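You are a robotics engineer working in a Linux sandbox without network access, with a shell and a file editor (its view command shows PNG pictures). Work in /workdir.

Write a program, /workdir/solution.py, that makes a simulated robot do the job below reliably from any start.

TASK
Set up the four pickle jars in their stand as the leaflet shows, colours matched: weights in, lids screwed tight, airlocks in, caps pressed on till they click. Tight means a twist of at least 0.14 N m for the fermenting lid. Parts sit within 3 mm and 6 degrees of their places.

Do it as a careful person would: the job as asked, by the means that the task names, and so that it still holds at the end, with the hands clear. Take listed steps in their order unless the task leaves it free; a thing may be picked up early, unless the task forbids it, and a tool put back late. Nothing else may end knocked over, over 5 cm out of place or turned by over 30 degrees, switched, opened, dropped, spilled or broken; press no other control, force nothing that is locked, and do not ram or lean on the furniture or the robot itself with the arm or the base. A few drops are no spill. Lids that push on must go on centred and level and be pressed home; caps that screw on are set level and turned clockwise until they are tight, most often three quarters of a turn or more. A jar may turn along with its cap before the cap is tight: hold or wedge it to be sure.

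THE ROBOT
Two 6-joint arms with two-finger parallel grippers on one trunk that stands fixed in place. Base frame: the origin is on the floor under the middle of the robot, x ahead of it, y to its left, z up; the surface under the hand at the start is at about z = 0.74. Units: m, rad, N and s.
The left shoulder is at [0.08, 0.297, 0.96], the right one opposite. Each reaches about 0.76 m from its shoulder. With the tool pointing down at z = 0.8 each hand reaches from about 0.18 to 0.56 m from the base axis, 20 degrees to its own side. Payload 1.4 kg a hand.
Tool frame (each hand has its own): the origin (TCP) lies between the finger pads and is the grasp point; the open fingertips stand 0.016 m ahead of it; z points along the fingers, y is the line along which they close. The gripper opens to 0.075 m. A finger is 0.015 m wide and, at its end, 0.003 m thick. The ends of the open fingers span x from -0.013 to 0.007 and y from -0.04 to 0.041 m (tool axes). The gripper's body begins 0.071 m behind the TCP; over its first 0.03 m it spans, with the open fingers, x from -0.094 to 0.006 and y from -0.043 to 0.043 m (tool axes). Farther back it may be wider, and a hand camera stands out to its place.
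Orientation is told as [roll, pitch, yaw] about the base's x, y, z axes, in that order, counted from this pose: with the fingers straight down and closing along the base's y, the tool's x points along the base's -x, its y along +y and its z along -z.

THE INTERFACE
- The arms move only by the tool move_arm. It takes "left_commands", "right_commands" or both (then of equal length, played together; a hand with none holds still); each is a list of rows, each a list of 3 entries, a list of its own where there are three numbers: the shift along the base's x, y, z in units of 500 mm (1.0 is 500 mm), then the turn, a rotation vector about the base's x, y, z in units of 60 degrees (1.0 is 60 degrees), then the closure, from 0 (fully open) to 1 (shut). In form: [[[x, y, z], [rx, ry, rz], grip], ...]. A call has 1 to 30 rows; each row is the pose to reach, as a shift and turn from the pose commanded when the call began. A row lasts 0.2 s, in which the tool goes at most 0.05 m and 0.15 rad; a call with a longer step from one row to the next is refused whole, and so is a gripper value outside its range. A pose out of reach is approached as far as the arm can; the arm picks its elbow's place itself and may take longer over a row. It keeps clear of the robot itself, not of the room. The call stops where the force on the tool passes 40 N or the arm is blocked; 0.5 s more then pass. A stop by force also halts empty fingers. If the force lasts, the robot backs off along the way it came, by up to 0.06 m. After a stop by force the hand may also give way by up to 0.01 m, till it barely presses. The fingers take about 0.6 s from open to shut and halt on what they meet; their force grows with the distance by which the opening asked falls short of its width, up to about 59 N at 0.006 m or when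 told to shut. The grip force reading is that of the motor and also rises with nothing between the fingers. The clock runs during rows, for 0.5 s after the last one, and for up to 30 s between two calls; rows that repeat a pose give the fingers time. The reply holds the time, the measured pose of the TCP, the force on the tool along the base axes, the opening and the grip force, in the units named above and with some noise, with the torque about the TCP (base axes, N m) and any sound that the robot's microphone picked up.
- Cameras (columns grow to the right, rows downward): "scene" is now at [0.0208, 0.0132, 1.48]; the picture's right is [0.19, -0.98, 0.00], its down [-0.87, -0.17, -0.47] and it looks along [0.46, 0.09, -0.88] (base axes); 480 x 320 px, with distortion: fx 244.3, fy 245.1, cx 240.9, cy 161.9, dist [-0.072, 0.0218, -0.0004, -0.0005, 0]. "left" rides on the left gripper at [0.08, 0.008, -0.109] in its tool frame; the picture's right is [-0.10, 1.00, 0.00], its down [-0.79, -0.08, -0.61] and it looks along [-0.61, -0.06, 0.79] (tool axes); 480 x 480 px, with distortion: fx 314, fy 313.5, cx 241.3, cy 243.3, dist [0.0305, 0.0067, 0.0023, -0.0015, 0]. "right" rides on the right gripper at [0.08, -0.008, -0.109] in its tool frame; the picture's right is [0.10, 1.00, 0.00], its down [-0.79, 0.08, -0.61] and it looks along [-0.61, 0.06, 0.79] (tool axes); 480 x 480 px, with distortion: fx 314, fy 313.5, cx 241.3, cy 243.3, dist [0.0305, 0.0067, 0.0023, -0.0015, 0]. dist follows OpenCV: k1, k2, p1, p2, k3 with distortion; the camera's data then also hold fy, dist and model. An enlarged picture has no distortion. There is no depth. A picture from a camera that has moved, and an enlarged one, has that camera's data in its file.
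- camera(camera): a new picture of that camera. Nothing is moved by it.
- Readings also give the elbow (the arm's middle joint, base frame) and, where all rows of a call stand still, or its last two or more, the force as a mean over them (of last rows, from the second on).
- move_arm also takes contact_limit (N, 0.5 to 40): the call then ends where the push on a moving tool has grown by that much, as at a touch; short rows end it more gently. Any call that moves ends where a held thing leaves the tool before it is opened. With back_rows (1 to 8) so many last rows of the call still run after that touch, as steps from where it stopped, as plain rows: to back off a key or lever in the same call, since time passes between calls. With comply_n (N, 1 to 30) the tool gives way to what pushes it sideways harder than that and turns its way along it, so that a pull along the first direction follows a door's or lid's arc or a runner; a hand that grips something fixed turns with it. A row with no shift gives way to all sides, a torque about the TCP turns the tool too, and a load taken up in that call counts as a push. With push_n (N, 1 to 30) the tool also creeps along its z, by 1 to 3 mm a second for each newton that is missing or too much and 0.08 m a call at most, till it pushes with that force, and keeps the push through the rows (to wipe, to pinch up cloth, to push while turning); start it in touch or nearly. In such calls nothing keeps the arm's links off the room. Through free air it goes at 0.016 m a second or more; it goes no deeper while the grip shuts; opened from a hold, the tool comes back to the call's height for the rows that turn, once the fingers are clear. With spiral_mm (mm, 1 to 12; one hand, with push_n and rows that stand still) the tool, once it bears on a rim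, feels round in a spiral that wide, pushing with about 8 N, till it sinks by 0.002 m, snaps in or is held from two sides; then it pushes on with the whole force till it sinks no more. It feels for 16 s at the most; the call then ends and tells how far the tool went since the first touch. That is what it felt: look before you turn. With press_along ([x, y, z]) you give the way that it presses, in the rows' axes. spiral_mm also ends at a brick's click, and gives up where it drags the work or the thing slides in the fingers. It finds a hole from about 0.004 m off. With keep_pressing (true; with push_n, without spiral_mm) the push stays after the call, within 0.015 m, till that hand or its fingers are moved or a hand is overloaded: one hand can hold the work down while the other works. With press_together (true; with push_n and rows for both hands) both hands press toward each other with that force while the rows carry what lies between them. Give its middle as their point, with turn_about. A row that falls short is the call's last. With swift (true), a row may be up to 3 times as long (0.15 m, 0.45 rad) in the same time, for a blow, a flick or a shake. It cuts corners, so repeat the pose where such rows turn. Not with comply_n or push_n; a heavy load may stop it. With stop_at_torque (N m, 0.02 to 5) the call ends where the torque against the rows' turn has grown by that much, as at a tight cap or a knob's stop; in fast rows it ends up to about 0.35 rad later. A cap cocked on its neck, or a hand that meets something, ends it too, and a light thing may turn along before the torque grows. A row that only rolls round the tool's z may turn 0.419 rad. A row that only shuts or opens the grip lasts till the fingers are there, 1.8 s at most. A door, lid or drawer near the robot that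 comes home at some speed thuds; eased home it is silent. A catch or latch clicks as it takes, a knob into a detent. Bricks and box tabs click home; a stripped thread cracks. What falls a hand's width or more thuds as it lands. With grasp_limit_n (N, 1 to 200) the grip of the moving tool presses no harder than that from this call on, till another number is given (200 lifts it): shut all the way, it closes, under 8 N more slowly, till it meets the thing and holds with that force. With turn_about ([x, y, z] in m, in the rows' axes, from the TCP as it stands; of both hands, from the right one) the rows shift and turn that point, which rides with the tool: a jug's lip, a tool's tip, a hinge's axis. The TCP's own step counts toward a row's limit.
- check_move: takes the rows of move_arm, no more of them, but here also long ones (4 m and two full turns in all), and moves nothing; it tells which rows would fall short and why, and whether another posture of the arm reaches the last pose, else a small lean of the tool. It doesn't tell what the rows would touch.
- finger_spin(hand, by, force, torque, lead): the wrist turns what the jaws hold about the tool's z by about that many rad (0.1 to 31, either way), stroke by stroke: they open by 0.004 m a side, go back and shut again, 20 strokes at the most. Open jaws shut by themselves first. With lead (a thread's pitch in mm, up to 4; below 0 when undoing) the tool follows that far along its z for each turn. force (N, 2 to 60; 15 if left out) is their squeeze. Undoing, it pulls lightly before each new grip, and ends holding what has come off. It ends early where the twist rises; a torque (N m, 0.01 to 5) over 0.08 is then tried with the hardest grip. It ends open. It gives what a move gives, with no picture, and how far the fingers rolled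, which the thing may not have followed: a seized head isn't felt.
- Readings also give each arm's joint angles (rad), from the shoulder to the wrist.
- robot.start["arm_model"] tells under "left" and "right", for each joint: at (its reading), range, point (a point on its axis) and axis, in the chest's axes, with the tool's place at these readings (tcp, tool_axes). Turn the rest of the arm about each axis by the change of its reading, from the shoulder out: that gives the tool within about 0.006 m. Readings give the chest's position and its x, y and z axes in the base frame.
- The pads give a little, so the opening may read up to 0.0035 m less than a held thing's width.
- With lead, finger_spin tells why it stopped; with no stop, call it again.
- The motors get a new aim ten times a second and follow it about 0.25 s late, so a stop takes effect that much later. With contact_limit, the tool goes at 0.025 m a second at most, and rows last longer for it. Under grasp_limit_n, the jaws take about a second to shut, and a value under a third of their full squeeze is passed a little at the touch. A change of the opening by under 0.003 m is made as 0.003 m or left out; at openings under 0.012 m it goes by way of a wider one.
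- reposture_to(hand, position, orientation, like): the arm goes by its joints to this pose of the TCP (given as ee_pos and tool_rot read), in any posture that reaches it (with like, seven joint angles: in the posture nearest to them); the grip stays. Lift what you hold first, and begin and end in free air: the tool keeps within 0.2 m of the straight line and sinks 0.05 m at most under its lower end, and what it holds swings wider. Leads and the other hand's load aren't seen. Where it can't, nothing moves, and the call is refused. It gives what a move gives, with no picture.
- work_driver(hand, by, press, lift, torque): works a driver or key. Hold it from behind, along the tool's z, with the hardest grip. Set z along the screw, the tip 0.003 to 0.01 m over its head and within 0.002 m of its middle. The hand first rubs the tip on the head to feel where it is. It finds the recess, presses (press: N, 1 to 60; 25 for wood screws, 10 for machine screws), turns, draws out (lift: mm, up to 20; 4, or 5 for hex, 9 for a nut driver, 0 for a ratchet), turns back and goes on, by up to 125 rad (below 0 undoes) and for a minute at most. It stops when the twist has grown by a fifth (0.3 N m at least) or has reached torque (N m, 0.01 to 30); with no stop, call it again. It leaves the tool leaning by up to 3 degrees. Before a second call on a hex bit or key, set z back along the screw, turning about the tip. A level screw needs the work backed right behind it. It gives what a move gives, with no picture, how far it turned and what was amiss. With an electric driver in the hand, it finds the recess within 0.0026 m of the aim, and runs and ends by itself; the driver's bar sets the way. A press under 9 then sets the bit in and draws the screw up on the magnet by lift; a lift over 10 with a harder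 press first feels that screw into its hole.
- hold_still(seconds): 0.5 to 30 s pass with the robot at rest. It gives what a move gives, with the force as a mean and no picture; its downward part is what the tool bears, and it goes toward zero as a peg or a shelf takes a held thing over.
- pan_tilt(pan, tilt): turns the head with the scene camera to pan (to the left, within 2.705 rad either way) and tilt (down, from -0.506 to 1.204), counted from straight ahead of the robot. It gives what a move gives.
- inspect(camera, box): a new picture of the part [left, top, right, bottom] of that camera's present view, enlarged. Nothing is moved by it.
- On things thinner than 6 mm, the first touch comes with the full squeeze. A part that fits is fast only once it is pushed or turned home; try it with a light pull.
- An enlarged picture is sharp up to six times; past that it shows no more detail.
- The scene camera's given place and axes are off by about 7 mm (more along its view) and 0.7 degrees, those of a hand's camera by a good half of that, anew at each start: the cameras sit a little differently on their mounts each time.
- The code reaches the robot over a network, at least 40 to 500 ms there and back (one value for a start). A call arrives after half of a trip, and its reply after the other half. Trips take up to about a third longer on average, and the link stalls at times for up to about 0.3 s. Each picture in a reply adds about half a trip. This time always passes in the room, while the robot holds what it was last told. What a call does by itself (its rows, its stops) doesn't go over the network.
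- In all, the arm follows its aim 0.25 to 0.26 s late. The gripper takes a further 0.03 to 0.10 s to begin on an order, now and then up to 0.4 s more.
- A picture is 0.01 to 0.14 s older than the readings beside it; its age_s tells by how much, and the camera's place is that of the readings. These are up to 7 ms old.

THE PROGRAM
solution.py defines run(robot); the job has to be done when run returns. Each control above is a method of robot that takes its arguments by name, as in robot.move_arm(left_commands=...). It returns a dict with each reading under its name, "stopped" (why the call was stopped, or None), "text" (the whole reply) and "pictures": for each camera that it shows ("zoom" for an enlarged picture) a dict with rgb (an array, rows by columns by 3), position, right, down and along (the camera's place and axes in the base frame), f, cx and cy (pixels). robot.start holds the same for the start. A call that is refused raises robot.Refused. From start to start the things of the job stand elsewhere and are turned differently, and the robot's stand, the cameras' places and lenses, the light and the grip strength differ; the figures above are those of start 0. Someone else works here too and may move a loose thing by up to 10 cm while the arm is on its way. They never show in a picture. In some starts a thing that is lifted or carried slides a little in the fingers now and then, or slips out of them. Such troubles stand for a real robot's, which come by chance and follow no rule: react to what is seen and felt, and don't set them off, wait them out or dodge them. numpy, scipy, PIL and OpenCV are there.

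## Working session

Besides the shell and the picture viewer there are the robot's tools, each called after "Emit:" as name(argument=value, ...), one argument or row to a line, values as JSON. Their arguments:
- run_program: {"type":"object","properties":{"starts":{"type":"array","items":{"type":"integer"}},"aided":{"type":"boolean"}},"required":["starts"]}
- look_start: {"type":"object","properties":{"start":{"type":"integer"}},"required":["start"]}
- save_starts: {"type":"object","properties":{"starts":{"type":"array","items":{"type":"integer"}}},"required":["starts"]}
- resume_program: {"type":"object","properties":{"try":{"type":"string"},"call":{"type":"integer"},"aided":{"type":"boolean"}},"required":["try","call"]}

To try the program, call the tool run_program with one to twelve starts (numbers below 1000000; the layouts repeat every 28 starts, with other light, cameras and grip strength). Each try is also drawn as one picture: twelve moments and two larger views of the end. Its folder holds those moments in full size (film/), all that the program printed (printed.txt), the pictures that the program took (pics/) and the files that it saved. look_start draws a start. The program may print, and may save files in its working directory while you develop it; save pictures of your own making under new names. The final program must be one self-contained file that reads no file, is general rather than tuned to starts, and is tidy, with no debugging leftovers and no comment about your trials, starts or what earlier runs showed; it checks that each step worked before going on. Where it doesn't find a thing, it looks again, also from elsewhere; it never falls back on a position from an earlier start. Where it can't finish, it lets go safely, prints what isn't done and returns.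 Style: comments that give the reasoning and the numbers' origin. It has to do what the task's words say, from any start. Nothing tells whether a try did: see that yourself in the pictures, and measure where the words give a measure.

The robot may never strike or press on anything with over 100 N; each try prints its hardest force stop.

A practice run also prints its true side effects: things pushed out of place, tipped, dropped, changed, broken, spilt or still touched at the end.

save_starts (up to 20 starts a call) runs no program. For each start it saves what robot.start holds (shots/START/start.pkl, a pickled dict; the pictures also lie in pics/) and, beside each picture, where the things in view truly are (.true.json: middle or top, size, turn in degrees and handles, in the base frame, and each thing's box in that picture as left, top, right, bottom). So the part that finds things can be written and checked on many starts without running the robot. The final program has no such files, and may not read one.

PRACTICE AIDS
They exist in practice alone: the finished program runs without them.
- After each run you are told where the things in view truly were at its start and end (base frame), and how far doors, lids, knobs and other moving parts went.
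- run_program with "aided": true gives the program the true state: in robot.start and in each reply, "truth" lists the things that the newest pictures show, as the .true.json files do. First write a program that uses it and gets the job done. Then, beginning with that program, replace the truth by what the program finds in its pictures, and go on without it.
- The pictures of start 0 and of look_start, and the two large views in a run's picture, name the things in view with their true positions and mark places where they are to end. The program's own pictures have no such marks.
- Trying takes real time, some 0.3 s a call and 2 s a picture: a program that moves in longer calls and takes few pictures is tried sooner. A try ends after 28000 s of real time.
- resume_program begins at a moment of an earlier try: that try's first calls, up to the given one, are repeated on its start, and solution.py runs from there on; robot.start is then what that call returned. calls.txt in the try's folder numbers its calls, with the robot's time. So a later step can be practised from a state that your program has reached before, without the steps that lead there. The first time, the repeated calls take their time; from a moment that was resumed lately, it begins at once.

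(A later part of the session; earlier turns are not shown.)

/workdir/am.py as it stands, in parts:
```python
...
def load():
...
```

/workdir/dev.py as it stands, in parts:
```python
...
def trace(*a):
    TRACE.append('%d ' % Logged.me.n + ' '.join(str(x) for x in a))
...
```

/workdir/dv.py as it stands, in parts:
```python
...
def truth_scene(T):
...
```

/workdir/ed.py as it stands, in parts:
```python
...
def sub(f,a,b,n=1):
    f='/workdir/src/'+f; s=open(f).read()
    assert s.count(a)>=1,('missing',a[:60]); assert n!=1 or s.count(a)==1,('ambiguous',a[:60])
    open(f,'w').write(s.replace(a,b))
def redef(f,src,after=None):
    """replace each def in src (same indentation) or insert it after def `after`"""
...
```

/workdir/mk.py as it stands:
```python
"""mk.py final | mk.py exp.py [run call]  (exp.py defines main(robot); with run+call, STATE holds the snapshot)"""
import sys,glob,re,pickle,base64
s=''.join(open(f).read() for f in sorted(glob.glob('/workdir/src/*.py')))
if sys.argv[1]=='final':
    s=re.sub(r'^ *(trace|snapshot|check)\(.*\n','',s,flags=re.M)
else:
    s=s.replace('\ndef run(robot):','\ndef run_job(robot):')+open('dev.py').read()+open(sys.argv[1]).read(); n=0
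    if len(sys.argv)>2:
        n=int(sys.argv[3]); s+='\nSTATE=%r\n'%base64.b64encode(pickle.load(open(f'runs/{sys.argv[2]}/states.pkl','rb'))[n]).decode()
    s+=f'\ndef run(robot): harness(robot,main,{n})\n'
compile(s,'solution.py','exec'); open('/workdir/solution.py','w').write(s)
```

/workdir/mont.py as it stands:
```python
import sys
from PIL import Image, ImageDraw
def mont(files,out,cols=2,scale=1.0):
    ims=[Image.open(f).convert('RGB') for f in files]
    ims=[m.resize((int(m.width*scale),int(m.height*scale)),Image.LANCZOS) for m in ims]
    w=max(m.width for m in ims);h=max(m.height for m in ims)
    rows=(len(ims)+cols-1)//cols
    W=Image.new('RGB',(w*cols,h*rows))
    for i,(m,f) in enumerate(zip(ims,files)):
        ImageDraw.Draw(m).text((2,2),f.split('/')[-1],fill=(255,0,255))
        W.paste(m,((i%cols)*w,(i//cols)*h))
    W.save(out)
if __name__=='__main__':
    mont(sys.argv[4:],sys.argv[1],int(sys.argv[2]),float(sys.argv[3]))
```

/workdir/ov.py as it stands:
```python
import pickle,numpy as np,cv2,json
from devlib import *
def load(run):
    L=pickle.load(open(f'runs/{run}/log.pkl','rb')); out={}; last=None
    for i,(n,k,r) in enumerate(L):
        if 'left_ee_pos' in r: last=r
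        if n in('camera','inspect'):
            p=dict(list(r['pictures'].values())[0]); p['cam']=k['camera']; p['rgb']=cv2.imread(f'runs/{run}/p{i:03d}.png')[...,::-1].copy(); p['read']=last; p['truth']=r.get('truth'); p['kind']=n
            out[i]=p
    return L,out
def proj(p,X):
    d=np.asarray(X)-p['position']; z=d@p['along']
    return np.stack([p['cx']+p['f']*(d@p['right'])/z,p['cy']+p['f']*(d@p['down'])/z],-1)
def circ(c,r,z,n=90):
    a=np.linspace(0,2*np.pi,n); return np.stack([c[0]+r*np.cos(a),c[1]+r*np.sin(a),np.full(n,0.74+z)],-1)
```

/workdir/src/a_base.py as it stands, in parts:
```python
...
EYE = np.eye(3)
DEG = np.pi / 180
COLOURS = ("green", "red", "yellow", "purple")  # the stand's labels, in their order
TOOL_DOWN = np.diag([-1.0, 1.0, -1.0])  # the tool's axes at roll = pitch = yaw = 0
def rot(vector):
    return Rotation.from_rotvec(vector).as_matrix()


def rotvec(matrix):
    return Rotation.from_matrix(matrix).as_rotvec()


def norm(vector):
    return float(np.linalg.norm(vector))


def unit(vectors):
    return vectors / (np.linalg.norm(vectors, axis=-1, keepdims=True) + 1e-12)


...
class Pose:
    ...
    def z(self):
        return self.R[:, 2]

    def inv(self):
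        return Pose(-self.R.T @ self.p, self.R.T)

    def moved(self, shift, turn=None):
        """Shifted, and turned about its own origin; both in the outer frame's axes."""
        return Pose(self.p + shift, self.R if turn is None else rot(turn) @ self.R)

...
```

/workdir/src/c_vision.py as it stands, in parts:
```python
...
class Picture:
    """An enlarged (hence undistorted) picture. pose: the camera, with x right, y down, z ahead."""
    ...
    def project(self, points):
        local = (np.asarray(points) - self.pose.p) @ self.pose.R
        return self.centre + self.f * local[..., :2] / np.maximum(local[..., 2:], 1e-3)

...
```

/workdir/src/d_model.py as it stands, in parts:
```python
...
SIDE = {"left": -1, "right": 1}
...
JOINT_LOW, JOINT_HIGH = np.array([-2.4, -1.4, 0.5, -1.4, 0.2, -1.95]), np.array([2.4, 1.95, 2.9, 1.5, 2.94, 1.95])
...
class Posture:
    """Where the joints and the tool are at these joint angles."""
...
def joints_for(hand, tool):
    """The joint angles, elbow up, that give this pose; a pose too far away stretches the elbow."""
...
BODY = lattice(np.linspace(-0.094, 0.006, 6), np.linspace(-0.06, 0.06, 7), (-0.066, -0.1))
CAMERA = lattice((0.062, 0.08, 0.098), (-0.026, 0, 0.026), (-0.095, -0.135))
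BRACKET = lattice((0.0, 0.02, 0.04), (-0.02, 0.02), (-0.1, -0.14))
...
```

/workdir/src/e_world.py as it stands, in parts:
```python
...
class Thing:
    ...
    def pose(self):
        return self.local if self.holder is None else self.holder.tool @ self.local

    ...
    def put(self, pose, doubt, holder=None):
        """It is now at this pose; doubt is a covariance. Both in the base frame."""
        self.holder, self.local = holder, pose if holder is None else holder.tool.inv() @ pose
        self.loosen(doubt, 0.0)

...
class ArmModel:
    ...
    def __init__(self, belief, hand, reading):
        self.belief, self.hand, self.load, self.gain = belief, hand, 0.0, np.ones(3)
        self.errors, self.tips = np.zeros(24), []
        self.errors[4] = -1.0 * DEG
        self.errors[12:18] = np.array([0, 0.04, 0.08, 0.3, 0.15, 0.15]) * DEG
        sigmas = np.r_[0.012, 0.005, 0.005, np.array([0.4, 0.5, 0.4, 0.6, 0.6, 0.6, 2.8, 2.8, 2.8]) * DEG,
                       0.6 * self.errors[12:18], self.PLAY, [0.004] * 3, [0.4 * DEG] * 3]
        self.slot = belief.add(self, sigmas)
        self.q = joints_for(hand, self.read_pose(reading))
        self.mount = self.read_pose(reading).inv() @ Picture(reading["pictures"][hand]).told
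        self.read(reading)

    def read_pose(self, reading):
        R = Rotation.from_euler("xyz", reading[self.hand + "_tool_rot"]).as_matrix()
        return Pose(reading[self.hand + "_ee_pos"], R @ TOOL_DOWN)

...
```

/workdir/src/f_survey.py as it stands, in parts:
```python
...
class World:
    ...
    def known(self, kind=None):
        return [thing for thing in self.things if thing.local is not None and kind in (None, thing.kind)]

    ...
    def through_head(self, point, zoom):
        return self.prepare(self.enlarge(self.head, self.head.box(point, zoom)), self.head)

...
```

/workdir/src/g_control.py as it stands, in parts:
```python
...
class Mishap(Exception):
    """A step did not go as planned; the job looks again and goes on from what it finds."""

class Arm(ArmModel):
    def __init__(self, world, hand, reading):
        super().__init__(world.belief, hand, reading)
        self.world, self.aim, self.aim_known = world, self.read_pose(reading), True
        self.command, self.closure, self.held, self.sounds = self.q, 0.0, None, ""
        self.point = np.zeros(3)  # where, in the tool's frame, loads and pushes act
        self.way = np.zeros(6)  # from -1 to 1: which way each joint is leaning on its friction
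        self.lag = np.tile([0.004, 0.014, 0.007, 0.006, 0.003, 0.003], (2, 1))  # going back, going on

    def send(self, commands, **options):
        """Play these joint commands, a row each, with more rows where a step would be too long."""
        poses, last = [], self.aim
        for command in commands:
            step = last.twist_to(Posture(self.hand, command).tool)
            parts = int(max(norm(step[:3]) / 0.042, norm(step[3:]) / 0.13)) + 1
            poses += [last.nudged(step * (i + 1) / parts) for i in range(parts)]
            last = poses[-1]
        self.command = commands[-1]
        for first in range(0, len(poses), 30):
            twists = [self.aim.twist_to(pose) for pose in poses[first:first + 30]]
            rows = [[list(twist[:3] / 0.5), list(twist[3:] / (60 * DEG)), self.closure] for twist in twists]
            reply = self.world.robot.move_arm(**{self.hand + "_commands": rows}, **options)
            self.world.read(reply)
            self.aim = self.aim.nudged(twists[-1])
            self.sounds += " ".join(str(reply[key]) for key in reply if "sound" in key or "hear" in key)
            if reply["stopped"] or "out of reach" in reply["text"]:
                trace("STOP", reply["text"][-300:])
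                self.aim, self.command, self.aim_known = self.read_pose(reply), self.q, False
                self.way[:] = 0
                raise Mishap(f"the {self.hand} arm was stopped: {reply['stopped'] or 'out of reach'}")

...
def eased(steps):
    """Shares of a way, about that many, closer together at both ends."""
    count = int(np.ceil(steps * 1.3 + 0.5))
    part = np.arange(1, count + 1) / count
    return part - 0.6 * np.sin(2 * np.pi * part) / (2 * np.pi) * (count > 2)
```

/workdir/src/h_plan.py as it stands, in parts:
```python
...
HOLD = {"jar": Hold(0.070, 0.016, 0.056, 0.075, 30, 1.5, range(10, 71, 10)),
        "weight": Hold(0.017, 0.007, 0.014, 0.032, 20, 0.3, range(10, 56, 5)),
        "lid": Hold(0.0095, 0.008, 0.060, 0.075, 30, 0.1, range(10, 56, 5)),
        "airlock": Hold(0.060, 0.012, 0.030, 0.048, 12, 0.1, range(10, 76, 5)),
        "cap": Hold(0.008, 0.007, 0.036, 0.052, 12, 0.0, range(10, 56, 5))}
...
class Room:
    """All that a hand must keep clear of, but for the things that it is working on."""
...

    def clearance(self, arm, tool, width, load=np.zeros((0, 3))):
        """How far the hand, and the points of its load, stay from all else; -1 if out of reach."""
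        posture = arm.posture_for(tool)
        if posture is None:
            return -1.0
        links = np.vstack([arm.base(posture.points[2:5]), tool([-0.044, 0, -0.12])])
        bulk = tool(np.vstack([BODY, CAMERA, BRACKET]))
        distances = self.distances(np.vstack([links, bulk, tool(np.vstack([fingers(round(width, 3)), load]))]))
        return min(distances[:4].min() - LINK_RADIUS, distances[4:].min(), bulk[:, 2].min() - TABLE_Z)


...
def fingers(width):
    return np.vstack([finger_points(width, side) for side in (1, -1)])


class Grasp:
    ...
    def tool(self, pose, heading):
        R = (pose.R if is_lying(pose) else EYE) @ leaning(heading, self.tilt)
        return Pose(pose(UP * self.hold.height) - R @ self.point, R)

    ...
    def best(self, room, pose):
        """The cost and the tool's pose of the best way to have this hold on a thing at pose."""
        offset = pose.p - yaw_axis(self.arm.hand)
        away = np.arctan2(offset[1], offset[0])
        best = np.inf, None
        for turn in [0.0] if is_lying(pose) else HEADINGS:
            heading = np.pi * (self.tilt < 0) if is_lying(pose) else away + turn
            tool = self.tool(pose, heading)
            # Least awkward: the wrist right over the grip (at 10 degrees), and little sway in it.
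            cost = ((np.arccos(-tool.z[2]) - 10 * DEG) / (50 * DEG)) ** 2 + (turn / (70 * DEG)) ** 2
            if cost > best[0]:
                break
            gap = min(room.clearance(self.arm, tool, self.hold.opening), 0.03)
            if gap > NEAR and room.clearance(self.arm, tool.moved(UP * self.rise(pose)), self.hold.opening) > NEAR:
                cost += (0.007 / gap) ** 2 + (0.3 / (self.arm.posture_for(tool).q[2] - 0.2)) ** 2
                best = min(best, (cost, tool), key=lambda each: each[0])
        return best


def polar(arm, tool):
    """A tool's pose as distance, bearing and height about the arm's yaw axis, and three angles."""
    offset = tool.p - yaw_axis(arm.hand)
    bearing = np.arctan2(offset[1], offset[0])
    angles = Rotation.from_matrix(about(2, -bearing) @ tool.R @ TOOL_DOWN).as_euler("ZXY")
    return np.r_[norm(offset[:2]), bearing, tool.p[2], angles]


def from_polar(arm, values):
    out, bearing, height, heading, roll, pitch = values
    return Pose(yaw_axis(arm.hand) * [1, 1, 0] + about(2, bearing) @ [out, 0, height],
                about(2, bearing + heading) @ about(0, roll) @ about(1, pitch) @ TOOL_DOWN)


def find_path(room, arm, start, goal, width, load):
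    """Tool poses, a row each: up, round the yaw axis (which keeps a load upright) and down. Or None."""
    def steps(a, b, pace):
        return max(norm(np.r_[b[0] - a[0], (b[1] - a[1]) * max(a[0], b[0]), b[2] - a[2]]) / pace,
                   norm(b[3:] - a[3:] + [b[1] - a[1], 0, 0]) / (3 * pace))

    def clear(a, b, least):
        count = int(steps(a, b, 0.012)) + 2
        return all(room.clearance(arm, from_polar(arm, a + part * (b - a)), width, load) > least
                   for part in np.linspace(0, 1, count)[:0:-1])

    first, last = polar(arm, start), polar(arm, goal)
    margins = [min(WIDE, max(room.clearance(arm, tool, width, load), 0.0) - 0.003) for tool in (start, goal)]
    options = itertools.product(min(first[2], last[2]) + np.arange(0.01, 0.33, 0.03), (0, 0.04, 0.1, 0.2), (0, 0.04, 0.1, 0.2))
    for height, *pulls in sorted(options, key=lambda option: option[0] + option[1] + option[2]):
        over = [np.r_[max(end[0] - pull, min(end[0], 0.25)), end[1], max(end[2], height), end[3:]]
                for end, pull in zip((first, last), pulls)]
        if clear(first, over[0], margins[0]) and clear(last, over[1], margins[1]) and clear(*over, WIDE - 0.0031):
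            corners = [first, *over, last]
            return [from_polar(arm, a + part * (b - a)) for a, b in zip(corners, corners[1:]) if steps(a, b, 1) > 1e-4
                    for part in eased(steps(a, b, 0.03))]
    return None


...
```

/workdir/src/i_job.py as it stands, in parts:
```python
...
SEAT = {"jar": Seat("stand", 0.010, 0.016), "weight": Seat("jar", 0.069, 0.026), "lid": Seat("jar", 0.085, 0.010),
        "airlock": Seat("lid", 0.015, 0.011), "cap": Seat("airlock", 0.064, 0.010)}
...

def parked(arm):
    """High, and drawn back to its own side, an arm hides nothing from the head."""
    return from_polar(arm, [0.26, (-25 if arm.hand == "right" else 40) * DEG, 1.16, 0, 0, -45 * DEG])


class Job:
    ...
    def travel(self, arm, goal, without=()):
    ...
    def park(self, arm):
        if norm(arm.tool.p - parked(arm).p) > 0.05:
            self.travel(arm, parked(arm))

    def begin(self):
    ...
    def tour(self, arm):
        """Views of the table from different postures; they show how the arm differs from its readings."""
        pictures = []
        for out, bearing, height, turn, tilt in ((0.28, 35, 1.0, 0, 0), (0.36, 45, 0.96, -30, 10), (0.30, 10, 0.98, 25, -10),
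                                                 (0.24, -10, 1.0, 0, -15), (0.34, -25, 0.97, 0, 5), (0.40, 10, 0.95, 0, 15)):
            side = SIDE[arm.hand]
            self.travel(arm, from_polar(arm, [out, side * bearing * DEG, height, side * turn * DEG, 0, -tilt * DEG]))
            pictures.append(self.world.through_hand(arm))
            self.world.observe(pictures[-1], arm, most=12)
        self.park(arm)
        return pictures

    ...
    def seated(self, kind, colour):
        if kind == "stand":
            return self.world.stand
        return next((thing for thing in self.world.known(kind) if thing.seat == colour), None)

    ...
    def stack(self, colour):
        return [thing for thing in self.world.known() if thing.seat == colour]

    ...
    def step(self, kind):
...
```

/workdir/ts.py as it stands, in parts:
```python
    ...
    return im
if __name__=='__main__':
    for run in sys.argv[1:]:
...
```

Emit:
run_program(
  starts=[1],
  aided=true,
)

```text
start 1: the program ran to its end; ended at 0 s after 0 calls; force stops 0; side effects: none; picture: runs/010_start1/film.png
truly, at the start (base frame, m): pickle stand middle [0.527, -0.023, 0.753], turned -90.0 degrees; fermenting cabbage jar middle [0.39, -0.499, 0.787], turned 27.0 degrees; pickling weight middle [0.331, 0.046, 0.751], turned -9.0 degrees; fermenting radish jar middle [0.431, 0.289, 0.787], turned -85.0 degrees; pickling weight middle [0.511, 0.494, 0.751], turned 21.0 degrees; airlock middle [0.653, 0.055, 0.777], turned 59.0 degrees; fermenting carrot jar middle [0.489, -0.298, 0.787], turned -74.0 degrees; pickling weight middle [0.494, 0.412, 0.751], turned 170.0 degrees; fermenting beetroot jar middle [0.677, 0.137, 0.787], turned 79.0 degrees; pickling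 weight middle [0.322, 0.264, 0.751], turned -93.0 degrees; airlock middle [0.56, 0.236, 0.777], turned -117.0 degrees; fermenting lid middle [0.674, -0.078, 0.753], turned 22.0 degrees; airlock cap middle [0.4, 0.014, 0.746], turned -39.0 degrees; fermenting lid middle [0.372, -0.244, 0.753], turned -87.0 degrees; airlock cap middle [0.359, -0.346, 0.746], turned -107.0 degrees; fermenting lid middle [0.326, 0.148, 0.753], turned 143.0 degrees
truly, at the end (base frame, m): pickle stand middle [0.527, -0.023, 0.753], turned -90.0 degrees; fermenting cabbage jar middle [0.39, -0.499, 0.787], turned 27.0 degrees; pickling weight middle [0.331, 0.046, 0.751], turned -9.0 degrees; fermenting radish jar middle [0.431, 0.289, 0.787], turned -85.0 degrees; pickling weight middle [0.511, 0.494, 0.751], turned 21.0 degrees; airlock middle [0.653, 0.055, 0.777], turned 59.0 degrees; fermenting carrot jar middle [0.489, -0.298, 0.787], turned -74.0 degrees; pickling weight middle [0.494, 0.412, 0.751], turned 170.0 degrees; fermenting beetroot jar middle [0.677, 0.137, 0.787], turned 79.0 degrees; pickling weight middle [0.322, 0.264, 0.751], turned -93.0 degrees; airlock middle [0.56, 0.236, 0.777], turned -117.0 degrees; fermenting lid middle [0.674, -0.078, 0.753], turned 22.0 degrees; airlock cap middle [0.4, 0.014, 0.746], turned -39.0 degrees; fermenting lid middle [0.372, -0.244, 0.753], turned -87.0 degrees; airlock cap middle [0.359, -0.346, 0.746], turned -107.0 degrees; fermenting lid middle [0.326, 0.148, 0.753], turned 143.0 degrees
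Traceback (most recent call last):
  File "solution.py", line 1680, in harness
    try: main(r)
         ~~~~^^^
  File "solution.py", line 1698, in main
    job=Job(robot); job.begin(); check(job.world.known()); snapshot(job)
                    ~~~~~~~~~^^
  File "solution.py", line 1470, in begin
    self.park(arm)
    ~~~~~~~~~^^^^^
  File "solution.py", line 1465, in park
    self.travel(arm, parked(arm))
    ~~~~~~~~~~~^^^^^^^^^^^^^^^^^^
  File "solution.py", line 1459, in travel
    raise Mishap(f"the {arm.hand} arm finds no free way")
<run_path>.Mishap: the left arm finds no free way
```

```bash
cd /workdir && cat > t6.py <<'EOF'
from dv import *
import dv
class R0:
    def __init__(s,n): s.start=pickle.load(open(f'shots/{n}/start.pkl','rb'))
for n in (1,2,3):
    j=Job(R0(n)); room=Room(j.world)
    for a in j.world.arms.values():
        p=parked(a); print(a.hand,polar(a,a.tool),polar(a,p),room.clearance(a,a.tool,0.075),room.clearance(a,p,0.075),joints_for(a.hand,p))
EOF
python3 t6.py
```

```text
left [ 0.2546 -0.505   1.0274  0.5031  0.0062 -0.0137] [ 0.26    0.6981  1.16   -0.      0.     -0.7854] -1.0 0.3048786796564402 [-0.6981 -0.3775  1.5236  1.2101  1.5708 -0.    ]
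right [ 0.2572 -0.5489  0.9631  0.5449 -0.0064 -0.0067] [ 0.26   -0.4363  1.16   -0.      0.     -0.7854] 0.13973143411995867 0.25237337004077576 [-0.4363 -0.3775  1.5236  1.2101  1.5708  0.    ]
left [ 0.2907 -0.5853  1.0001  0.5833  0.0023 -0.0133] [ 0.26    0.6981  1.16   -0.      0.     -0.7854] 0.18132747075021433 0.3048786796564402 [-0.6981 -0.3775  1.5236  1.2101  1.5708 -0.    ]
right [ 0.327   0.6676  0.9664 -0.6656 -0.0015 -0.0041] [ 0.26   -0.4363  1.16   -0.      0.     -0.7854] 0.17036616851713887 0.25237337004077576 [-0.4363 -0.3775  1.5236  1.2101  1.5708  0.    ]
left [ 0.2862 -0.5699  0.9662  0.5681  0.0092 -0.0173] [ 0.26    0.6981  1.16   -0.      0.     -0.7854] 0.15740818661907124 0.3048786796564402 [-0.6981 -0.3775  1.5236  1.2101  1.5708 -0.    ]
right [ 0.3226  0.6497  0.9666 -0.6457 -0.0033 -0.0181] [ 0.26   -0.4363  1.16   -0.      0.     -0.7854] 0.1705153336709654 0.25237337004077576 [-0.4363 -0.3775  1.5236  1.2101  1.5708  0.    ]
```

```bash
cd /workdir && python3 -c "
import pickle
s=pickle.load(open('shots/1/start.pkl','rb'))
print([ (j['range']) for j in s['arm_model']['left']['joints']] if 'joints' in s['arm_model']['left'] else s['arm_model']['left'].keys())
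for n in range(28):
    s=pickle.load(open(f'shots/{n}/start.pkl','rb')); print(round(s['left_joint angles'][4],2),round(s['right_joint angles'][4],2),end=' | ')
"
```

```text
dict_keys(['at', 'range', 'point', 'axis', 'slides', 'tcp', 'tool_axes'])
1.42 1.34 | 1.5 1.24 | 1.41 1.32 | 1.27 1.3 | 1.26 1.31 | 1.25 1.44 | 1.26 1.43 | 1.29 1.38 | 1.38 1.31 | 1.26 1.51 | 1.26 1.46 | 1.3 1.38 | 1.36 1.37 | 1.25 1.37 | 1.47 1.29 | 1.48 1.28 | 1.36 1.38 | 1.25 1.32 | 1.51 1.41 | 1.42 1.28 | 1.25 1.24 | 1.29 1.41 | 1.29 1.24 | 1.29 1.33 | 1.28 1.33 | 1.38 1.41 | 1.44 1.29 | 1.49 1.25 | 
```

```bash
cd /workdir && cat > /tmp/ed1.py <<'EOF'
import sys; sys.path.insert(0,'/workdir')
from ed import *
redef('e_world.py','''
    def posture_for(self, tool, slack):
        """The arm's posture with the tool at this pose, or None if a joint is over slack beyond its bounds."""
        q = joints_for(self.hand, self.base.inv() @ tool)
        read = q - self.errors[6:12]
        if q[2] > JOINT_LOW[2] - slack and (read > JOINT_LOW - slack).all() and (read < JOINT_HIGH + slack).all():
            return Posture(self.hand, q)
        return None
''')
sub('h_plan.py','def clearance(self, arm, tool, width, load=np.zeros((0, 3))):','def clearance(self, arm, tool, width, load=np.zeros((0, 3)), slack=0.0):')
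sub('h_plan.py','posture = arm.posture_for(tool)','posture = arm.posture_for(tool, slack)')
sub('h_plan.py','self.arm.posture_for(tool).q[2]','self.arm.posture_for(tool, 0.0).q[2]')
sub('h_plan.py','from_polar(arm, a + part * (b - a)), width, load) > least','from_polar(arm, a + part * (b - a)), width, load, 0.055) > least')
sub('h_plan.py','room.clearance(arm, tool, width, load), 0.0)','room.clearance(arm, tool, width, load, 0.055), 0.0)')
EOF
python3 /tmp/ed1.py
cat > fk.py <<'EOF'
"""kinematic fake: tests planning/logic on saved layouts, no vision"""
from dv import *
import dv,glob
def check(*a): pass
def snapshot(*a): pass
dv.check=check; dv.snapshot=snapshot
class Fake:
    Refused=RuntimeError
    def __init__(s,n):
        s.start=pickle.load(open(f'shots/{n}/start.pkl','rb')); s.r={k:v for k,v in s.start.items() if k!='pictures'}; s.calls=0; s.rows=0
    def move_arm(s,**k):
        s.calls+=1
        for h in SIDE:
            rows=k.get(h+'_commands')
            if not rows: continue
            s.rows+=len(rows); a=s.job.world.arms[h]; last=np.zeros(6)
            for r in rows:
                t=np.r_[np.array(r[0])*0.5,np.array(r[1])*60*DEG]
                assert norm((t-last)[:3])<0.05 and norm(rotvec(rot(t[3:])@rot(last[3:]).T))<0.15,(t,last); last=t
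            q=s.goal if s.goal is not None else a.q; s.goal=None
            p=Posture(h,q).tool
            s.r[h+'_ee_pos']=p.p; s.r[h+'_tool_rot']=Rotation.from_matrix(p.R@TOOL_DOWN).as_euler('xyz')
            s.r[h+'_width']=s.w if rows[-1][2]==1 else 0.075*(1-rows[-1][2])
        return dict(s.r,stopped=None,text='')
_drive=Arm.drive
def drive(self,path,*a,**k):
    self.world.robot.goal=path[-1]; _drive(self,path,*a,**k)
Arm.drive=drive
def layout(n):
    T=[]
    for f in glob.glob(f'shots/{n}/pics/*.true.json'):
        for t in json.load(open(f))['things']:
            if not any(u['centre']==t['centre'] for u in T): T.append(t)
    return T
def make(n):
    R=Fake(n); R.goal=None; j=Job(R); R.job=j; W=j.world
    j.look=lambda arm,things,*a,**k:{t:True for t in things}
    for a in W.arms.values(): j.park(a)
    T=layout(n)
    for k,c,p in truth_scene(T):
        t=next(t for t in W.things if t.kind==k and t.local is None and (c is None or t.colour==c)); t.put(p,np.zeros((6,6)))
    _pick=j.pick
    def pick(thing,leg): R.w=HOLD[thing.kind].width; return _pick(thing,leg)
    j.pick=pick
    return R,j
if __name__=='__main__':
    for n in sys.argv[1:]:
        if n=='v': dv.VERBOSE=True; continue
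        R,j=make(int(n)); t0=time.time(); out=[]
        _plan=j.plan
        def plan(kind):
            r=_plan(kind); out.append(f"{kind[0]}{r[2].grasp.arm.hand[0].upper()}{r[2].grasp.tilt/DEG:.0f}{'' if r[2].final else '*'}"); return r
        j.plan=plan
        try:
            for kind in ('jar','weight','lid','airlock','cap'):
                while any(t.seat is None for t in j.world.known(kind)) and any(j.seated(SEAT[kind].on,c) and not j.seated(kind,c) for c in COLOURS): j.step(kind)
        except Mishap as e: out.append('!! '+str(e))
        except AttributeError as e: out.append('(short)')
        print(n,' '.join(out),R.calls,R.rows,round(time.time()-t0))
EOF
python3 fk.py 0 1 2 3
```

```text
0 jL10 jR20 jL30 jL50 wL10 wL15 wL15 wL15 lL15 lR35 (short) 147 1140 3
1 jR20 jL30 jR40 jL50 wR15 wL20 wL25 wR35 lR20 lR30 !! no lid can be brought to its place 152 1292 3
2 jR40 jL40 jL50 (short) 45 412 1
3 jR20 jR20 jL30 jR40 wL10 wL15 wL30 wL40 lR20 lR15 (short) 149 1203 3
```

```bash
cd /workdir && cat > x2.py <<'EOF'
def main(robot):
    job=Job(robot); job.begin(); check(job.world.known()); snapshot(job)
    W=job.world; arm=W.arms['right']; rng=np.random.default_rng(0); room=Room(W)
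    for name,axis in (('y',EYE[1]),('x',EYE[0]),('z',EYE[2])):
        best=(-1,None)
        for _ in range(6000):
            q=rng.uniform([0,-.5,1.0,-1.2,0.4,-1.8],[1.0,.8,2.4,1.4,2.7,1.8]); t=Posture('right',q).tool
            c=t([0,0,-0.08])
            if not(0.3<c[0]<0.5 and -0.25<c[1]<0.1 and 0.98<c[2]<1.1): continue
            s=(t.R@axis)@unit(W.head.pose.p-c); s=abs(s) if name=='y' else s
            if s>best[0] and room.clearance(arm,t,0.075)>0.04: best=(s,q)
        start=arm.q
        arm.drive([start+(best[1]-start)*p for p in eased(20)])
        pic=W.through_head(arm.tool([0,0,-0.08]),2.5); im=cv2.resize(pic.rgb,None,fx=1.5,fy=1.5,interpolation=cv2.INTER_CUBIC)
        for pts,col in ((BODY,(255,0,0)),(CAMERA,(0,255,0)),(BRACKET,(255,255,0)),(fingers(0.075),(0,255,255))):
            for p in pic.project(arm.tool(pts)): cv2.circle(im,tuple(((p+.5)*1.5).astype(int)),1,col,-1)
        cv2.imwrite(f'side_{name}.png',im[...,::-1]); trace(name,best[0]); snapshot(job)
    job.park(arm)
    for kind in ('jar','weight'):
        while not all(job.seated(kind,c) for c in COLOURS):
            job.step(kind); snapshot(job)
EOF
python3 mk.py x2.py
```

```text
(no output)
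```

Emit:
run_program(
  starts=[1],
  aided=true,
)

```text
start 1: the program ran to its end; ended at 31 s after 16 calls; force stops 0; side effects: none; picture: runs/011_start1/film.png
truly, at the start (base frame, m): pickle stand middle [0.527, -0.023, 0.753], turned -90.0 degrees; fermenting cabbage jar middle [0.39, -0.499, 0.787], turned 27.0 degrees; pickling weight middle [0.331, 0.046, 0.751], turned -9.0 degrees; fermenting radish jar middle [0.431, 0.289, 0.787], turned -85.0 degrees; pickling weight middle [0.511, 0.494, 0.751], turned 21.0 degrees; airlock middle [0.653, 0.055, 0.777], turned 59.0 degrees; fermenting carrot jar middle [0.489, -0.298, 0.787], turned -74.0 degrees; pickling weight middle [0.494, 0.412, 0.751], turned 170.0 degrees; fermenting beetroot jar middle [0.677, 0.137, 0.787], turned 79.0 degrees; pickling weight middle [0.322, 0.264, 0.751], turned -93.0 degrees; airlock middle [0.56, 0.236, 0.777], turned -117.0 degrees; fermenting lid middle [0.674, -0.078, 0.753], turned 22.0 degrees; airlock cap middle [0.4, 0.014, 0.746], turned -39.0 degrees; fermenting lid middle [0.372, -0.244, 0.753], turned -87.0 degrees; airlock cap middle [0.359, -0.346, 0.746], turned -107.0 degrees; fermenting lid middle [0.326, 0.148, 0.753], turned 143.0 degrees
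truly, at the end (base frame, m): pickle stand middle [0.527, -0.023, 0.753], turned -90.0 degrees; fermenting cabbage jar middle [0.39, -0.499, 0.787], turned 27.0 degrees; pickling weight middle [0.331, 0.046, 0.751], turned -9.0 degrees; airlock middle [0.704, 0.434, 0.777], turned 89.0 degrees; fermenting radish jar middle [0.431, 0.289, 0.787], turned -85.0 degrees; pickling weight middle [0.511, 0.494, 0.751], turned 21.0 degrees; airlock middle [0.653, 0.055, 0.777], turned 59.0 degrees; fermenting carrot jar middle [0.489, -0.298, 0.787], turned -74.0 degrees; pickling weight middle [0.494, 0.412, 0.751], turned 170.0 degrees; airlock middle [0.512, 0.301, 0.777], turned 39.0 degrees; fermenting beetroot jar middle [0.677, 0.137, 0.787], turned 79.0 degrees; pickling weight middle [0.322, 0.264, 0.751], turned -93.0 degrees; airlock middle [0.56, 0.236, 0.777], turned -117.0 degrees; fermenting lid middle [0.674, -0.078, 0.753], turned 22.0 degrees; airlock cap middle [0.4, 0.014, 0.746], turned -39.0 degrees; fermenting lid middle [0.372, -0.244, 0.753], turned -87.0 degrees
ob.begin(); check(job.world.known()); snapshot(job)
                    ~~~~~~~~~^^
  File "solution.py", line 1483, in begin
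    pictures += self.tour(arm)
                ~~~~~~~~~^^^^^
  File "solution.py", line 1492, in tour
    self.travel(arm, from_polar(arm, [out, side * bearing * DEG, height, side * turn * DEG, 0, -tilt * DEG]))
    ~~~~~~~~~~~^^^^^^^^^^^^^^^^^^^^^^^^^^^^^^^^^^^^^^^^^^^^^^^^^^^^^^^^^^^^^^^^^^^^^^^^^^^^^^^^^^^^^^^^^^^^^^
  File "solution.py", line 1459, in travel
    raise Mishap(f"the {arm.hand} arm finds no free way")
<run_path>.Mishap: the left arm finds no free way
```

```bash
cd /workdir && cat runs/011_start1/trace.txt | grep -v "cand\|^[0-9]*     " | cut -c1-200 | head -20; cat > t6.py <<'EOF'
from fk import *
R,j=make(1); a=j.world.arms['right']
for out, bearing, height, turn, tilt in ((0.30, 40, 0.97, 0, 3), (0.38, 45, 0.95, -30, 15), (0.33, 5, 0.96, 30, 0),
                                                 (0.25, -10, 0.94, 0, -3), (0.36, -30, 0.95, 10, 5), (0.44, 10, 0.94, 0, 25)):
    t=from_polar(a, [out, bearing * DEG, height, turn * DEG, 0, -tilt * DEG]); e=t@a.mount
    print(joints_for('right',t), e.p+e.z*(0.74-e.p[2])/e.z[2])
EOF
python3 t6.py
```

```text
1   drive left 17 short [ 1.3 12.  -5.7 -0.1 -0.1  0.5] way [-1. -1.  1. -1. -1. -1.] F [ 0.2 -0.1  0.7] [-0.01  0.02  0.05] w 0.0749
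2   drive right 15 short [-10.2  13.5  -2.9   3.   -4.1  -2. ] way [ 1. -1. -1. -1.  1.  1.] F [-0.6 -0.8 -1. ] [ 0.01  0.01 -0.01] w 0.0749
10 stand 0.9979663305818081 3
10 missing []
11   drive left 24 short [-1.  -2.3  4.7 -2.3  1.   3.1] way [ 1. -1.  1. -1. -1. -1.] F [ 1.1 -0.4  0.9] [0. 0. 0.] w 0.0749
13   drive left 8 short [ 0.2 -6.5  2.1  1.   1.2  0.3] way [ 1.  1.  1. -1.  1.  1.] F [ 0.8 -0.6  0.7] [ 0.01  0.04 -0.01] w 0.0749
15   drive left 12 short [-1.9 -3.4 -5.5  0.9  3.8 -4.7] way [-1. -1.  1.  1.  1. -1.] F [ 1.4 -0.8  1.6] [-0.01  0.01  0.02] w 0.0749
16 Traceback (most recent call last):
  File "solution.py", line 1680, in harness
    try: main(r)
  File "solution.py", line 1698, in main
    job=Job(robot); job.begin(); check(job.world.known()); snapshot(job)
  File "solution.py", line 1483, in begin
    pictures += self.tour(arm)
  File "solution.py", line 1492, in tour
    self.travel(arm, from_polar(arm, [out, side * bearing * DEG, height, side * turn * DEG, 0, -tilt * DEG]))
    ~~~~~~~~~~~^^^^^^^^^^^^^^^^^^^^^^^^^^^^^^^^^^^^^^^^^^^^^^^^^^^^^^^^^^^^^^^^^^^^^^^^^^^^^^^^^^^^^^^^^^^^^^
  File "solution.py", line 1459, in travel
    raise Mishap(f"the {arm.hand} arm finds no free way")
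<run_path>.Mishap: the left arm finds no free way
[0.6981 0.2261 1.6048 1.2584 1.5708 0.    ] [0.4305 0.0364 0.74  ]
[0.7861 0.3517 1.5137 1.0482 1.7007 0.5094] [0.5918 0.0622 0.74  ]
[ 0.147   0.3745  1.4578  1.3092  1.5708 -0.4639] [ 0.5194 -0.1577  0.74  ]
[-0.1745  0.1447  1.8399  1.2094  1.5708 -0.    ] [ 0.4474 -0.3521  0.74  ]
[-0.5105  0.4315  1.4056  1.2184  1.5568 -0.1608] [ 0.5624 -0.5296  0.74  ]
[ 0.1745  0.4186  1.491   0.7957  1.5708 -0.    ] [ 0.8733 -0.1286  0.74  ]
```

```bash
cd /workdir && cat > /tmp/ed1.py <<'EOF'
import sys; sys.path.insert(0,'/workdir')
from ed import *
sub('i_job.py','''((0.28, 35, 1.0, 0, 0), (0.36, 45, 0.96, -30, 10), (0.30, 10, 0.98, 25, -10),
                                                 (0.24, -10, 1.0, 0, -15), (0.34, -25, 0.97, 0, 5), (0.40, 10, 0.95, 0, 15)):''','TOUR:')
sub('i_job.py','''

def parked(arm):''','''
# Views of the table: distance, inward bearing and height of the tool, its turn and its lean (degrees).
TOUR = ((0.30, 40, 0.97, 0, 3), (0.38, 45, 0.95, -30, 15), (0.33, 5, 0.96, 30, 0), (0.25, -10, 0.94, 0, -3),
        (0.36, -30, 0.95, 10, 5), (0.44, 10, 0.94, 0, 25))


def parked(arm):''')
sub('i_job.py','''            self.travel(arm, from_polar(arm, [out, side * bearing * DEG, height, side * turn * DEG, 0, -tilt * DEG]))
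''','''            try:
                self.travel(arm, from_polar(arm, [out, side * bearing * DEG, height, side * turn * DEG, 0, -tilt * DEG]))
            except NoWay:
                continue
''')
sub('i_job.py','raise Mishap(f"the {arm.hand} arm finds no free way")','raise NoWay(f"the {arm.hand} arm finds no free way")')
sub('g_control.py','''class Arm(ArmModel):''','''class NoWay(Mishap):
    """There is no free way to a pose; nothing has moved."""


class Arm(ArmModel):''')
EOF
python3 /tmp/ed1.py; python3 mk.py x2.py
```

```text
(no output)
```

Emit:
run_program(
  starts=[1],
  aided=true,
)

```text
start 1: the program ran to its end; ended at 131 s after 57 calls; force stops 0; side effects: pk jar2 is still touched; picture: runs/012_start1/film.png
truly, at the start (base frame, m): pickle stand middle [0.527, -0.023, 0.753], turned -90.0 degrees; fermenting cabbage jar middle [0.39, -0.499, 0.787], turned 27.0 degrees; pickling weight middle [0.331, 0.046, 0.751], turned -9.0 degrees; fermenting radish jar middle [0.431, 0.289, 0.787], turned -85.0 degrees; pickling weight middle [0.511, 0.494, 0.751], turned 21.0 degrees; airlock middle [0.653, 0.055, 0.777], turned 59.0 degrees; fermenting carrot jar middle [0.489, -0.298, 0.787], turned -74.0 degrees; pickling weight middle [0.494, 0.412, 0.751], turned 170.0 degrees; fermenting beetroot jar middle [0.677, 0.137, 0.787], turned 79.0 degrees; pickling weight middle [0.322, 0.264, 0.751], turned -93.0 degrees; airlock middle [0.56, 0.236, 0.777], turned -117.0 degrees; fermenting lid middle [0.674, -0.078, 0.753], turned 22.0 degrees; airlock cap middle [0.4, 0.014, 0.746], turned -39.0 degrees; fermenting lid middle [0.372, -0.244, 0.753], turned -87.0 degrees; airlock cap middle [0.359, -0.346, 0.746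], turned -107.0 degrees; fermenting lid middle [0.326, 0.148, 0.753], turned 143.0 degrees
truly, at the end (base frame, m): pickle stand middle [0.527, -0.023, 0.753], turned -90.0 degrees; fermenting cabbage jar middle [0.39, -0.499, 0.787], turned 27.0 degrees; pickling weight middle [0.331, 0.046, 0.751], turned -9.0 degrees; airlock middle [0.704, 0.434, 0.777], turned 89.0 degrees; fermenting radish jar middle [0.431, 0.289, 0.787], turned -85.0 degrees; pickling weight middle [0.511, 0.494, 0.751], turned 21.0 degrees; airlock middle [0.653, 0.055, 0.777], turned 59.0 degrees; fermenting carrot jar middle [0.475, -0.295, 0.788], turned -72.0 degrees; pickling weight middle [0.494, 0.412, 0.751], turned 170.0 degrees; airlock middle [0.512, 0.301, 0.777], turned 39.0 degrees; fermenting beetroot jar middle [0.677, 0.137, 0.787], turned 79.0 degrees; pickling weight middle [0.322, 0.264, 0.751], turned -93.0 degrees; airlock middle [0.56, 0.236, 0.777], turned -117.0 degrees; fermenting lid middle [0.674, -0.078, 0.753], turned 22.0 degrees; airlock cap middle [0.4, 0.014, 0.746], turned -39.0 degrees; fermenting lid middle [0.372, -0.244, 0.753], turned -87.0 degrees
^^^^^^^^
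  File "solution.py", line 1185, in follow
    self.drive([self.joints(tool) for tool in tools], **options)
    ~~~~~~~~~~^^^^^^^^^^^^^^^^^^^^^^^^^^^^^^^^^^^^^^^^^^^^^^^^^^
  File "solution.py", line 1176, in drive
    self.send(commands + commands[-1:] * rest)
    ~~~~~~~~~^^^^^^^^^^^^^^^^^^^^^^^^^^^^^^^^^
  File "solution.py", line 1162, in send
    raise Mishap(f"the {self.hand} arm was stopped: {reply['stopped'] or 'out of reach'}")
<run_path>.Mishap: the right arm was stopped: stopped in row 5 (right hand): the held thing left the tool; the commanded pose is now the measured one
```

```bash
cd /workdir && grep -v "cand\|^[0-9]*     " runs/012_start1/trace.txt | sed -n '5,200p' | grep -v "^  File\|^    " | cut -c1-330 | tail -32; python3 mont.py tmp/m.png 2 1 runs/012_start1/side_y.png runs/012_start1/side_x.png runs/012_start1/side_z.png
```

```text
36   drive right 19 short [-7.2  3.3 -2.4  4.8 -3.2 -2.9] way [-1. -1. -1.  1. -1. -1.] F [ 1.2 -0.3 -1.2] [ 0.   -0.01 -0.03] w 0.0749
36   TRUTH stand [10.   1.   0.6] z 0.753 tilt 0/0.0; green jar [9.5 1.6 0.5] z 0.787 tilt 0/0.0; red jar [13.2  2.6  0.6] z 0.787 tilt 0/0.0; yellow jar [10.4  1.1  0.6] z 0.787 tilt 0/0.1; purple jar [13.3  1.4  0.5] z 0.787 tilt 0/0.0; weight [12.2  2.8  0.5] z 0.751 tilt 0/0.0; weight [11.9  2.1  0.5] z 0.751 tilt 0/0.0; wei
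36 SNAP
37   drive right 27 short [  3.6  -4.1  12.3 -13.9  -5.9   6. ] way [ 1.  1. -1.  1. -1. -1.] F [ 0.3 -0.9 -0.3] [-0.08 -0.03  0.04] w 0.0749
38 y 0.9987852761886227
38 SNAP
39   drive right 27 short [ 4.3 -7.9 -2.6  9.1  5.1 -1.9] way [-1. -1.  1. -1.  1.  1.] F [ 2.3 -0.7 -0.5] [ 0.05 -0.02  0.02] w 0.0749
40 x 0.9947367119464942
40 SNAP
42   drive right 27 short [  0.5   8.2 -15.1  -3.5   1.3   1.9] way [ 1.  1. -1. -1. -1.  1.] F [-1.9 -0.7  0.1] [ 0.    0.02 -0.01] w 0.0749
43 z 0.1816615198887843
43 SNAP
45   drive right 39 short [ 0.7 -5.3  0.4  6.7 -5.1 -1.7] way [-1.  1. -1.  1.  1.  1.] F [-0.9  0.8 -1. ] [-0.06 -0.04  0.02] w 0.0749
45 PLAN yellow jar [ 0.4994 -0.2969  0.7401] yellow right 20 0.38 True
46   drive right 19 short [-2.3  6.6 -1.6  1.  -5.4 -0.2] way [ 1.  1.  1. -1.  1.  1.] F [-0.6 -0.7  0.6] [0.02 0.02 0.  ] w 0.0749
48   TRUTH yellow jar [16.3  3.5  0.6] z 0.787 tilt 0/0.2
49   drive right 2 short [-2.5  4.  -1.5 -0.2 -2.3 -0.6] way [ 1.  1. -1.  1. -0.  1.] F [-3.5 -0.1 -0.6] [ 0.02 -0.05  0.03] w 0.0749
50   drive right 7 short [-0.3 -2.9  9.  -9.9  3.  -1.3] way [-0.  1.  1. -1. -1.  1.] F [0.1 0.8 0.4] [-0.01  0.02 -0.01] w 0.0749
51   TRUTH yellow jar [11.4  2.   0.7] z 0.787 tilt 0/0.2
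52   drive right 1 short [ -2.4  -8.1 -10.1   1.4  -1.1  -5.3] way [-1. -1.  1.  0.  0. -1.] F [ 2.4  1.2 -1.1] [-0.01  0.04  0.  ] w 0.0749
53   drive right 1 short [-2.6 -2.1 -0.7 -1.5  0.8  1.7] way [ 0. -1.  0. -1.  1.  0.] F [ 0.8 -0.8  0.3] [ 0.05  0.03 -0.01] w 0.0749
54   drive right 1 short [ 1.2  0.  -3.9  7.3 -0.2  4.9] way [-1.  0.  0. -1.  0.  1.] F [ 0.   0.1 -0.1] [0.01 0.05 0.04] w 0.0749
55   drive right 1 short [-0.3  0.7 -4.2  4.6  1.8 -2.3] way [ 0. -1.  0.  1. -1.  0.] F [ 2.2  1.1 -1.2] [-0.02 -0.01  0.02] w 0.0749
55   settled [ 0.3 -0.5  0.6 -0.2 -0.1  0.3]
57 STOP ght joints allow a turn about the tool's z of: [1.92, -2.094]
chest position: [-0.0001, 0.0001, 0.96]
chest axes: [[1.0, 0.0, 0.0], [0.0, 1.0, 0.0], [0.0, 0.0, 1.0]]
head pan, tilt: [0.002, 0.948]
stopped in row 5 (right hand): the held thing left the tool; the commanded pose is now the measured one
57 Traceback (most recent call last):
<run_path>.Mishap: the right arm was stopped: stopped in row 5 (right hand): the held thing left the tool; the commanded pose is now the measured one
```

View /workdir/tmp/m.png

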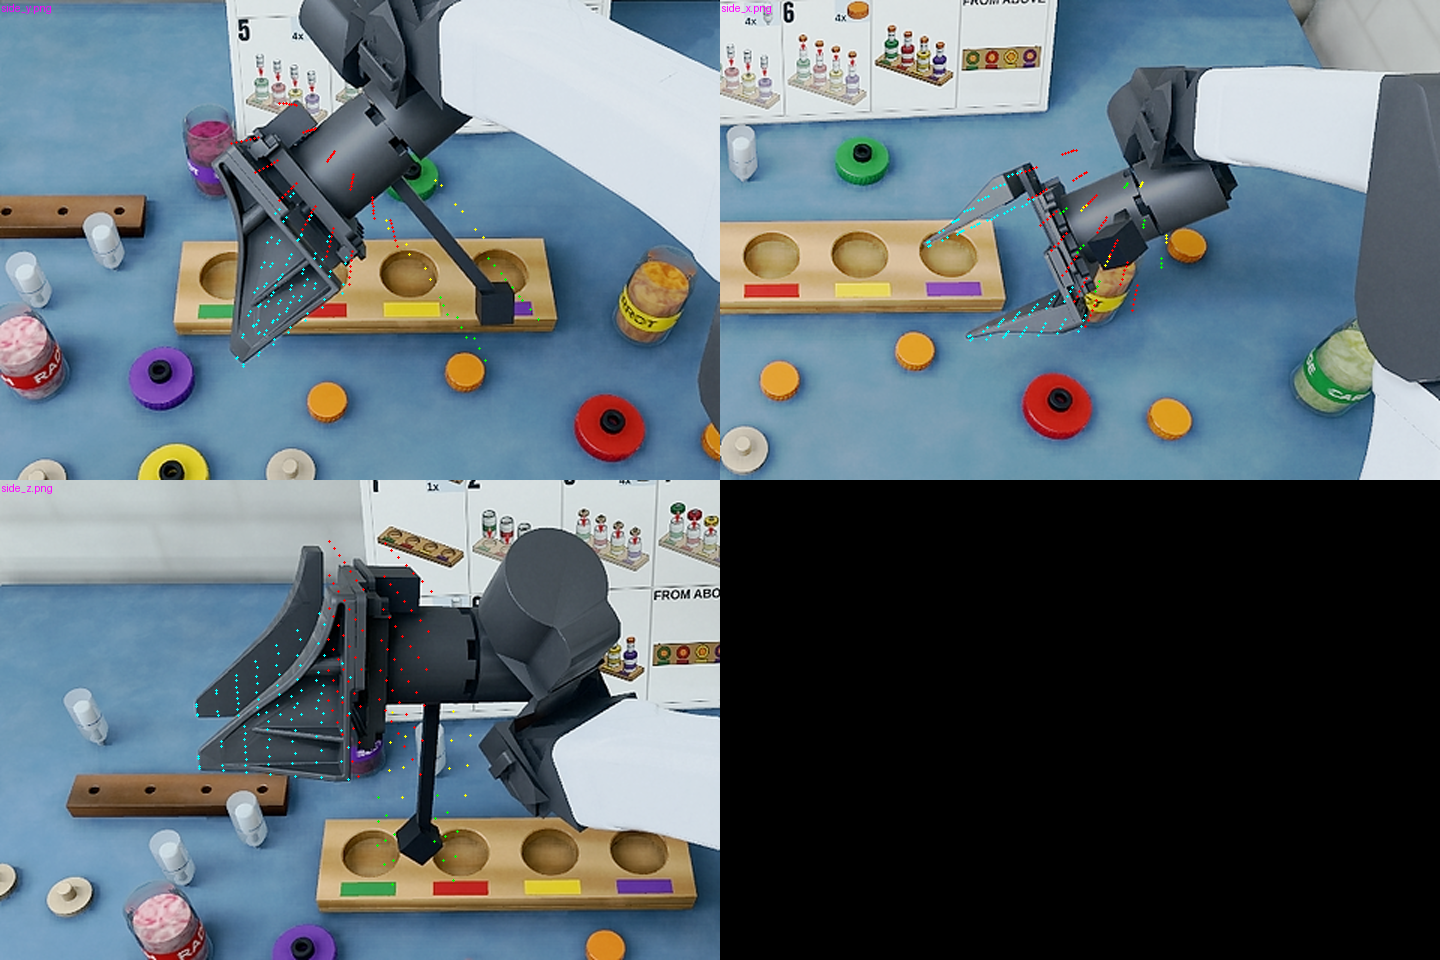

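```bash
cd /workdir && cat > sn.py <<'EOF'
"""offline access to a run's snapshots, pictures and log"""
from dv import *
import dv,io,zlib
dv.check=dv.snapshot=lambda *a:None
class Un(pickle.Unpickler):
    def persistent_load(s,i): return None if i=='ROBOT' else getattr(dv,i)
def state(run,n):
    S=pickle.load(open(f'runs/{run}/states.pkl','rb')); return Un(io.BytesIO(zlib.decompress(S[n]))).load()
def log(run): return {n:(name,k,d) for n,name,k,d in pickle.load(open(f'runs/{run}/log.pkl','rb'))}
def data(run,n,L=None):
    d=dict(list((L or log(run))[n][2]['pictures'].values())[0]); d['rgb']=cv2.imread(f'runs/{run}/p{n:04d}.jpg')[...,::-1].copy(); return d
EOF
cat > t6.py <<'EOF'
from sn import *
run='012_start1'; out=[]
for n,planes in ((38,('y0','y1')),(40,('x0',))):
    j=state(run,n); W=j.world; a=W.arms['right']; pic=Picture(data(run,n)); pic.pose=W.head.pose
    e=a.tool.inv()(pic.pose.p); print(e)
    for pl in planes:
        u,z=np.meshgrid(np.arange(-0.11,0.11,0.0005) if pl[0]=='y' else np.arange(-0.08,0.08,0.0005),np.arange(-0.19,0.03,0.0005))
        P=np.stack([u,0*u+(np.sign(e[1])*0.04 if pl=='y1' else 0),z],-1) if pl[0]=='y' else np.stack([0*u+0.006,u,z],-1)
        im=cv2.remap(pic.rgb,pic.project(a.tool(P)).astype(np.float32),None,cv2.INTER_CUBIC); im=(255*(im/255)**0.6).astype(np.uint8)
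        for v in np.arange(-0.18,0.111,0.02):
            c=(255,0,0) if abs(v)<1e-6 else (255,255,0)
            im[int(round((v+0.19)/0.0005)):,:][:1,::3]=c
            if v>=u[0,0]-1e-6: im[:,int(round((v-u[0,0])/0.0005)):][::3,:1]=c
        out.append(im)
cv2.imwrite('tmp/m.png',np.hstack(out)[...,::-1])
L=log(run)
for n in range(55,58): d=L[n][2]; print(n,d['right_width'],d['right_gripper_force'],d['right_ee_pos'],d['right_ft_force'],d['clock'])
EOF
python3 t6.py
```

```text
[-0.0606  0.5392 -0.1315]
[ 0.6458  0.0513 -0.172 ]
55 0.0749 0.1 [0.4885, -0.2971, 0.805] [2.2, 1.1, -1.2] 125.7
56 0.0554 26.9 [0.4881, -0.297, 0.8053] [2.6, 0.0, 0.3] 128.8
57 0.0314 0.1 [0.4975, -0.2944, 0.8458] [0.0, -0.5, -0.9] 130.9
```

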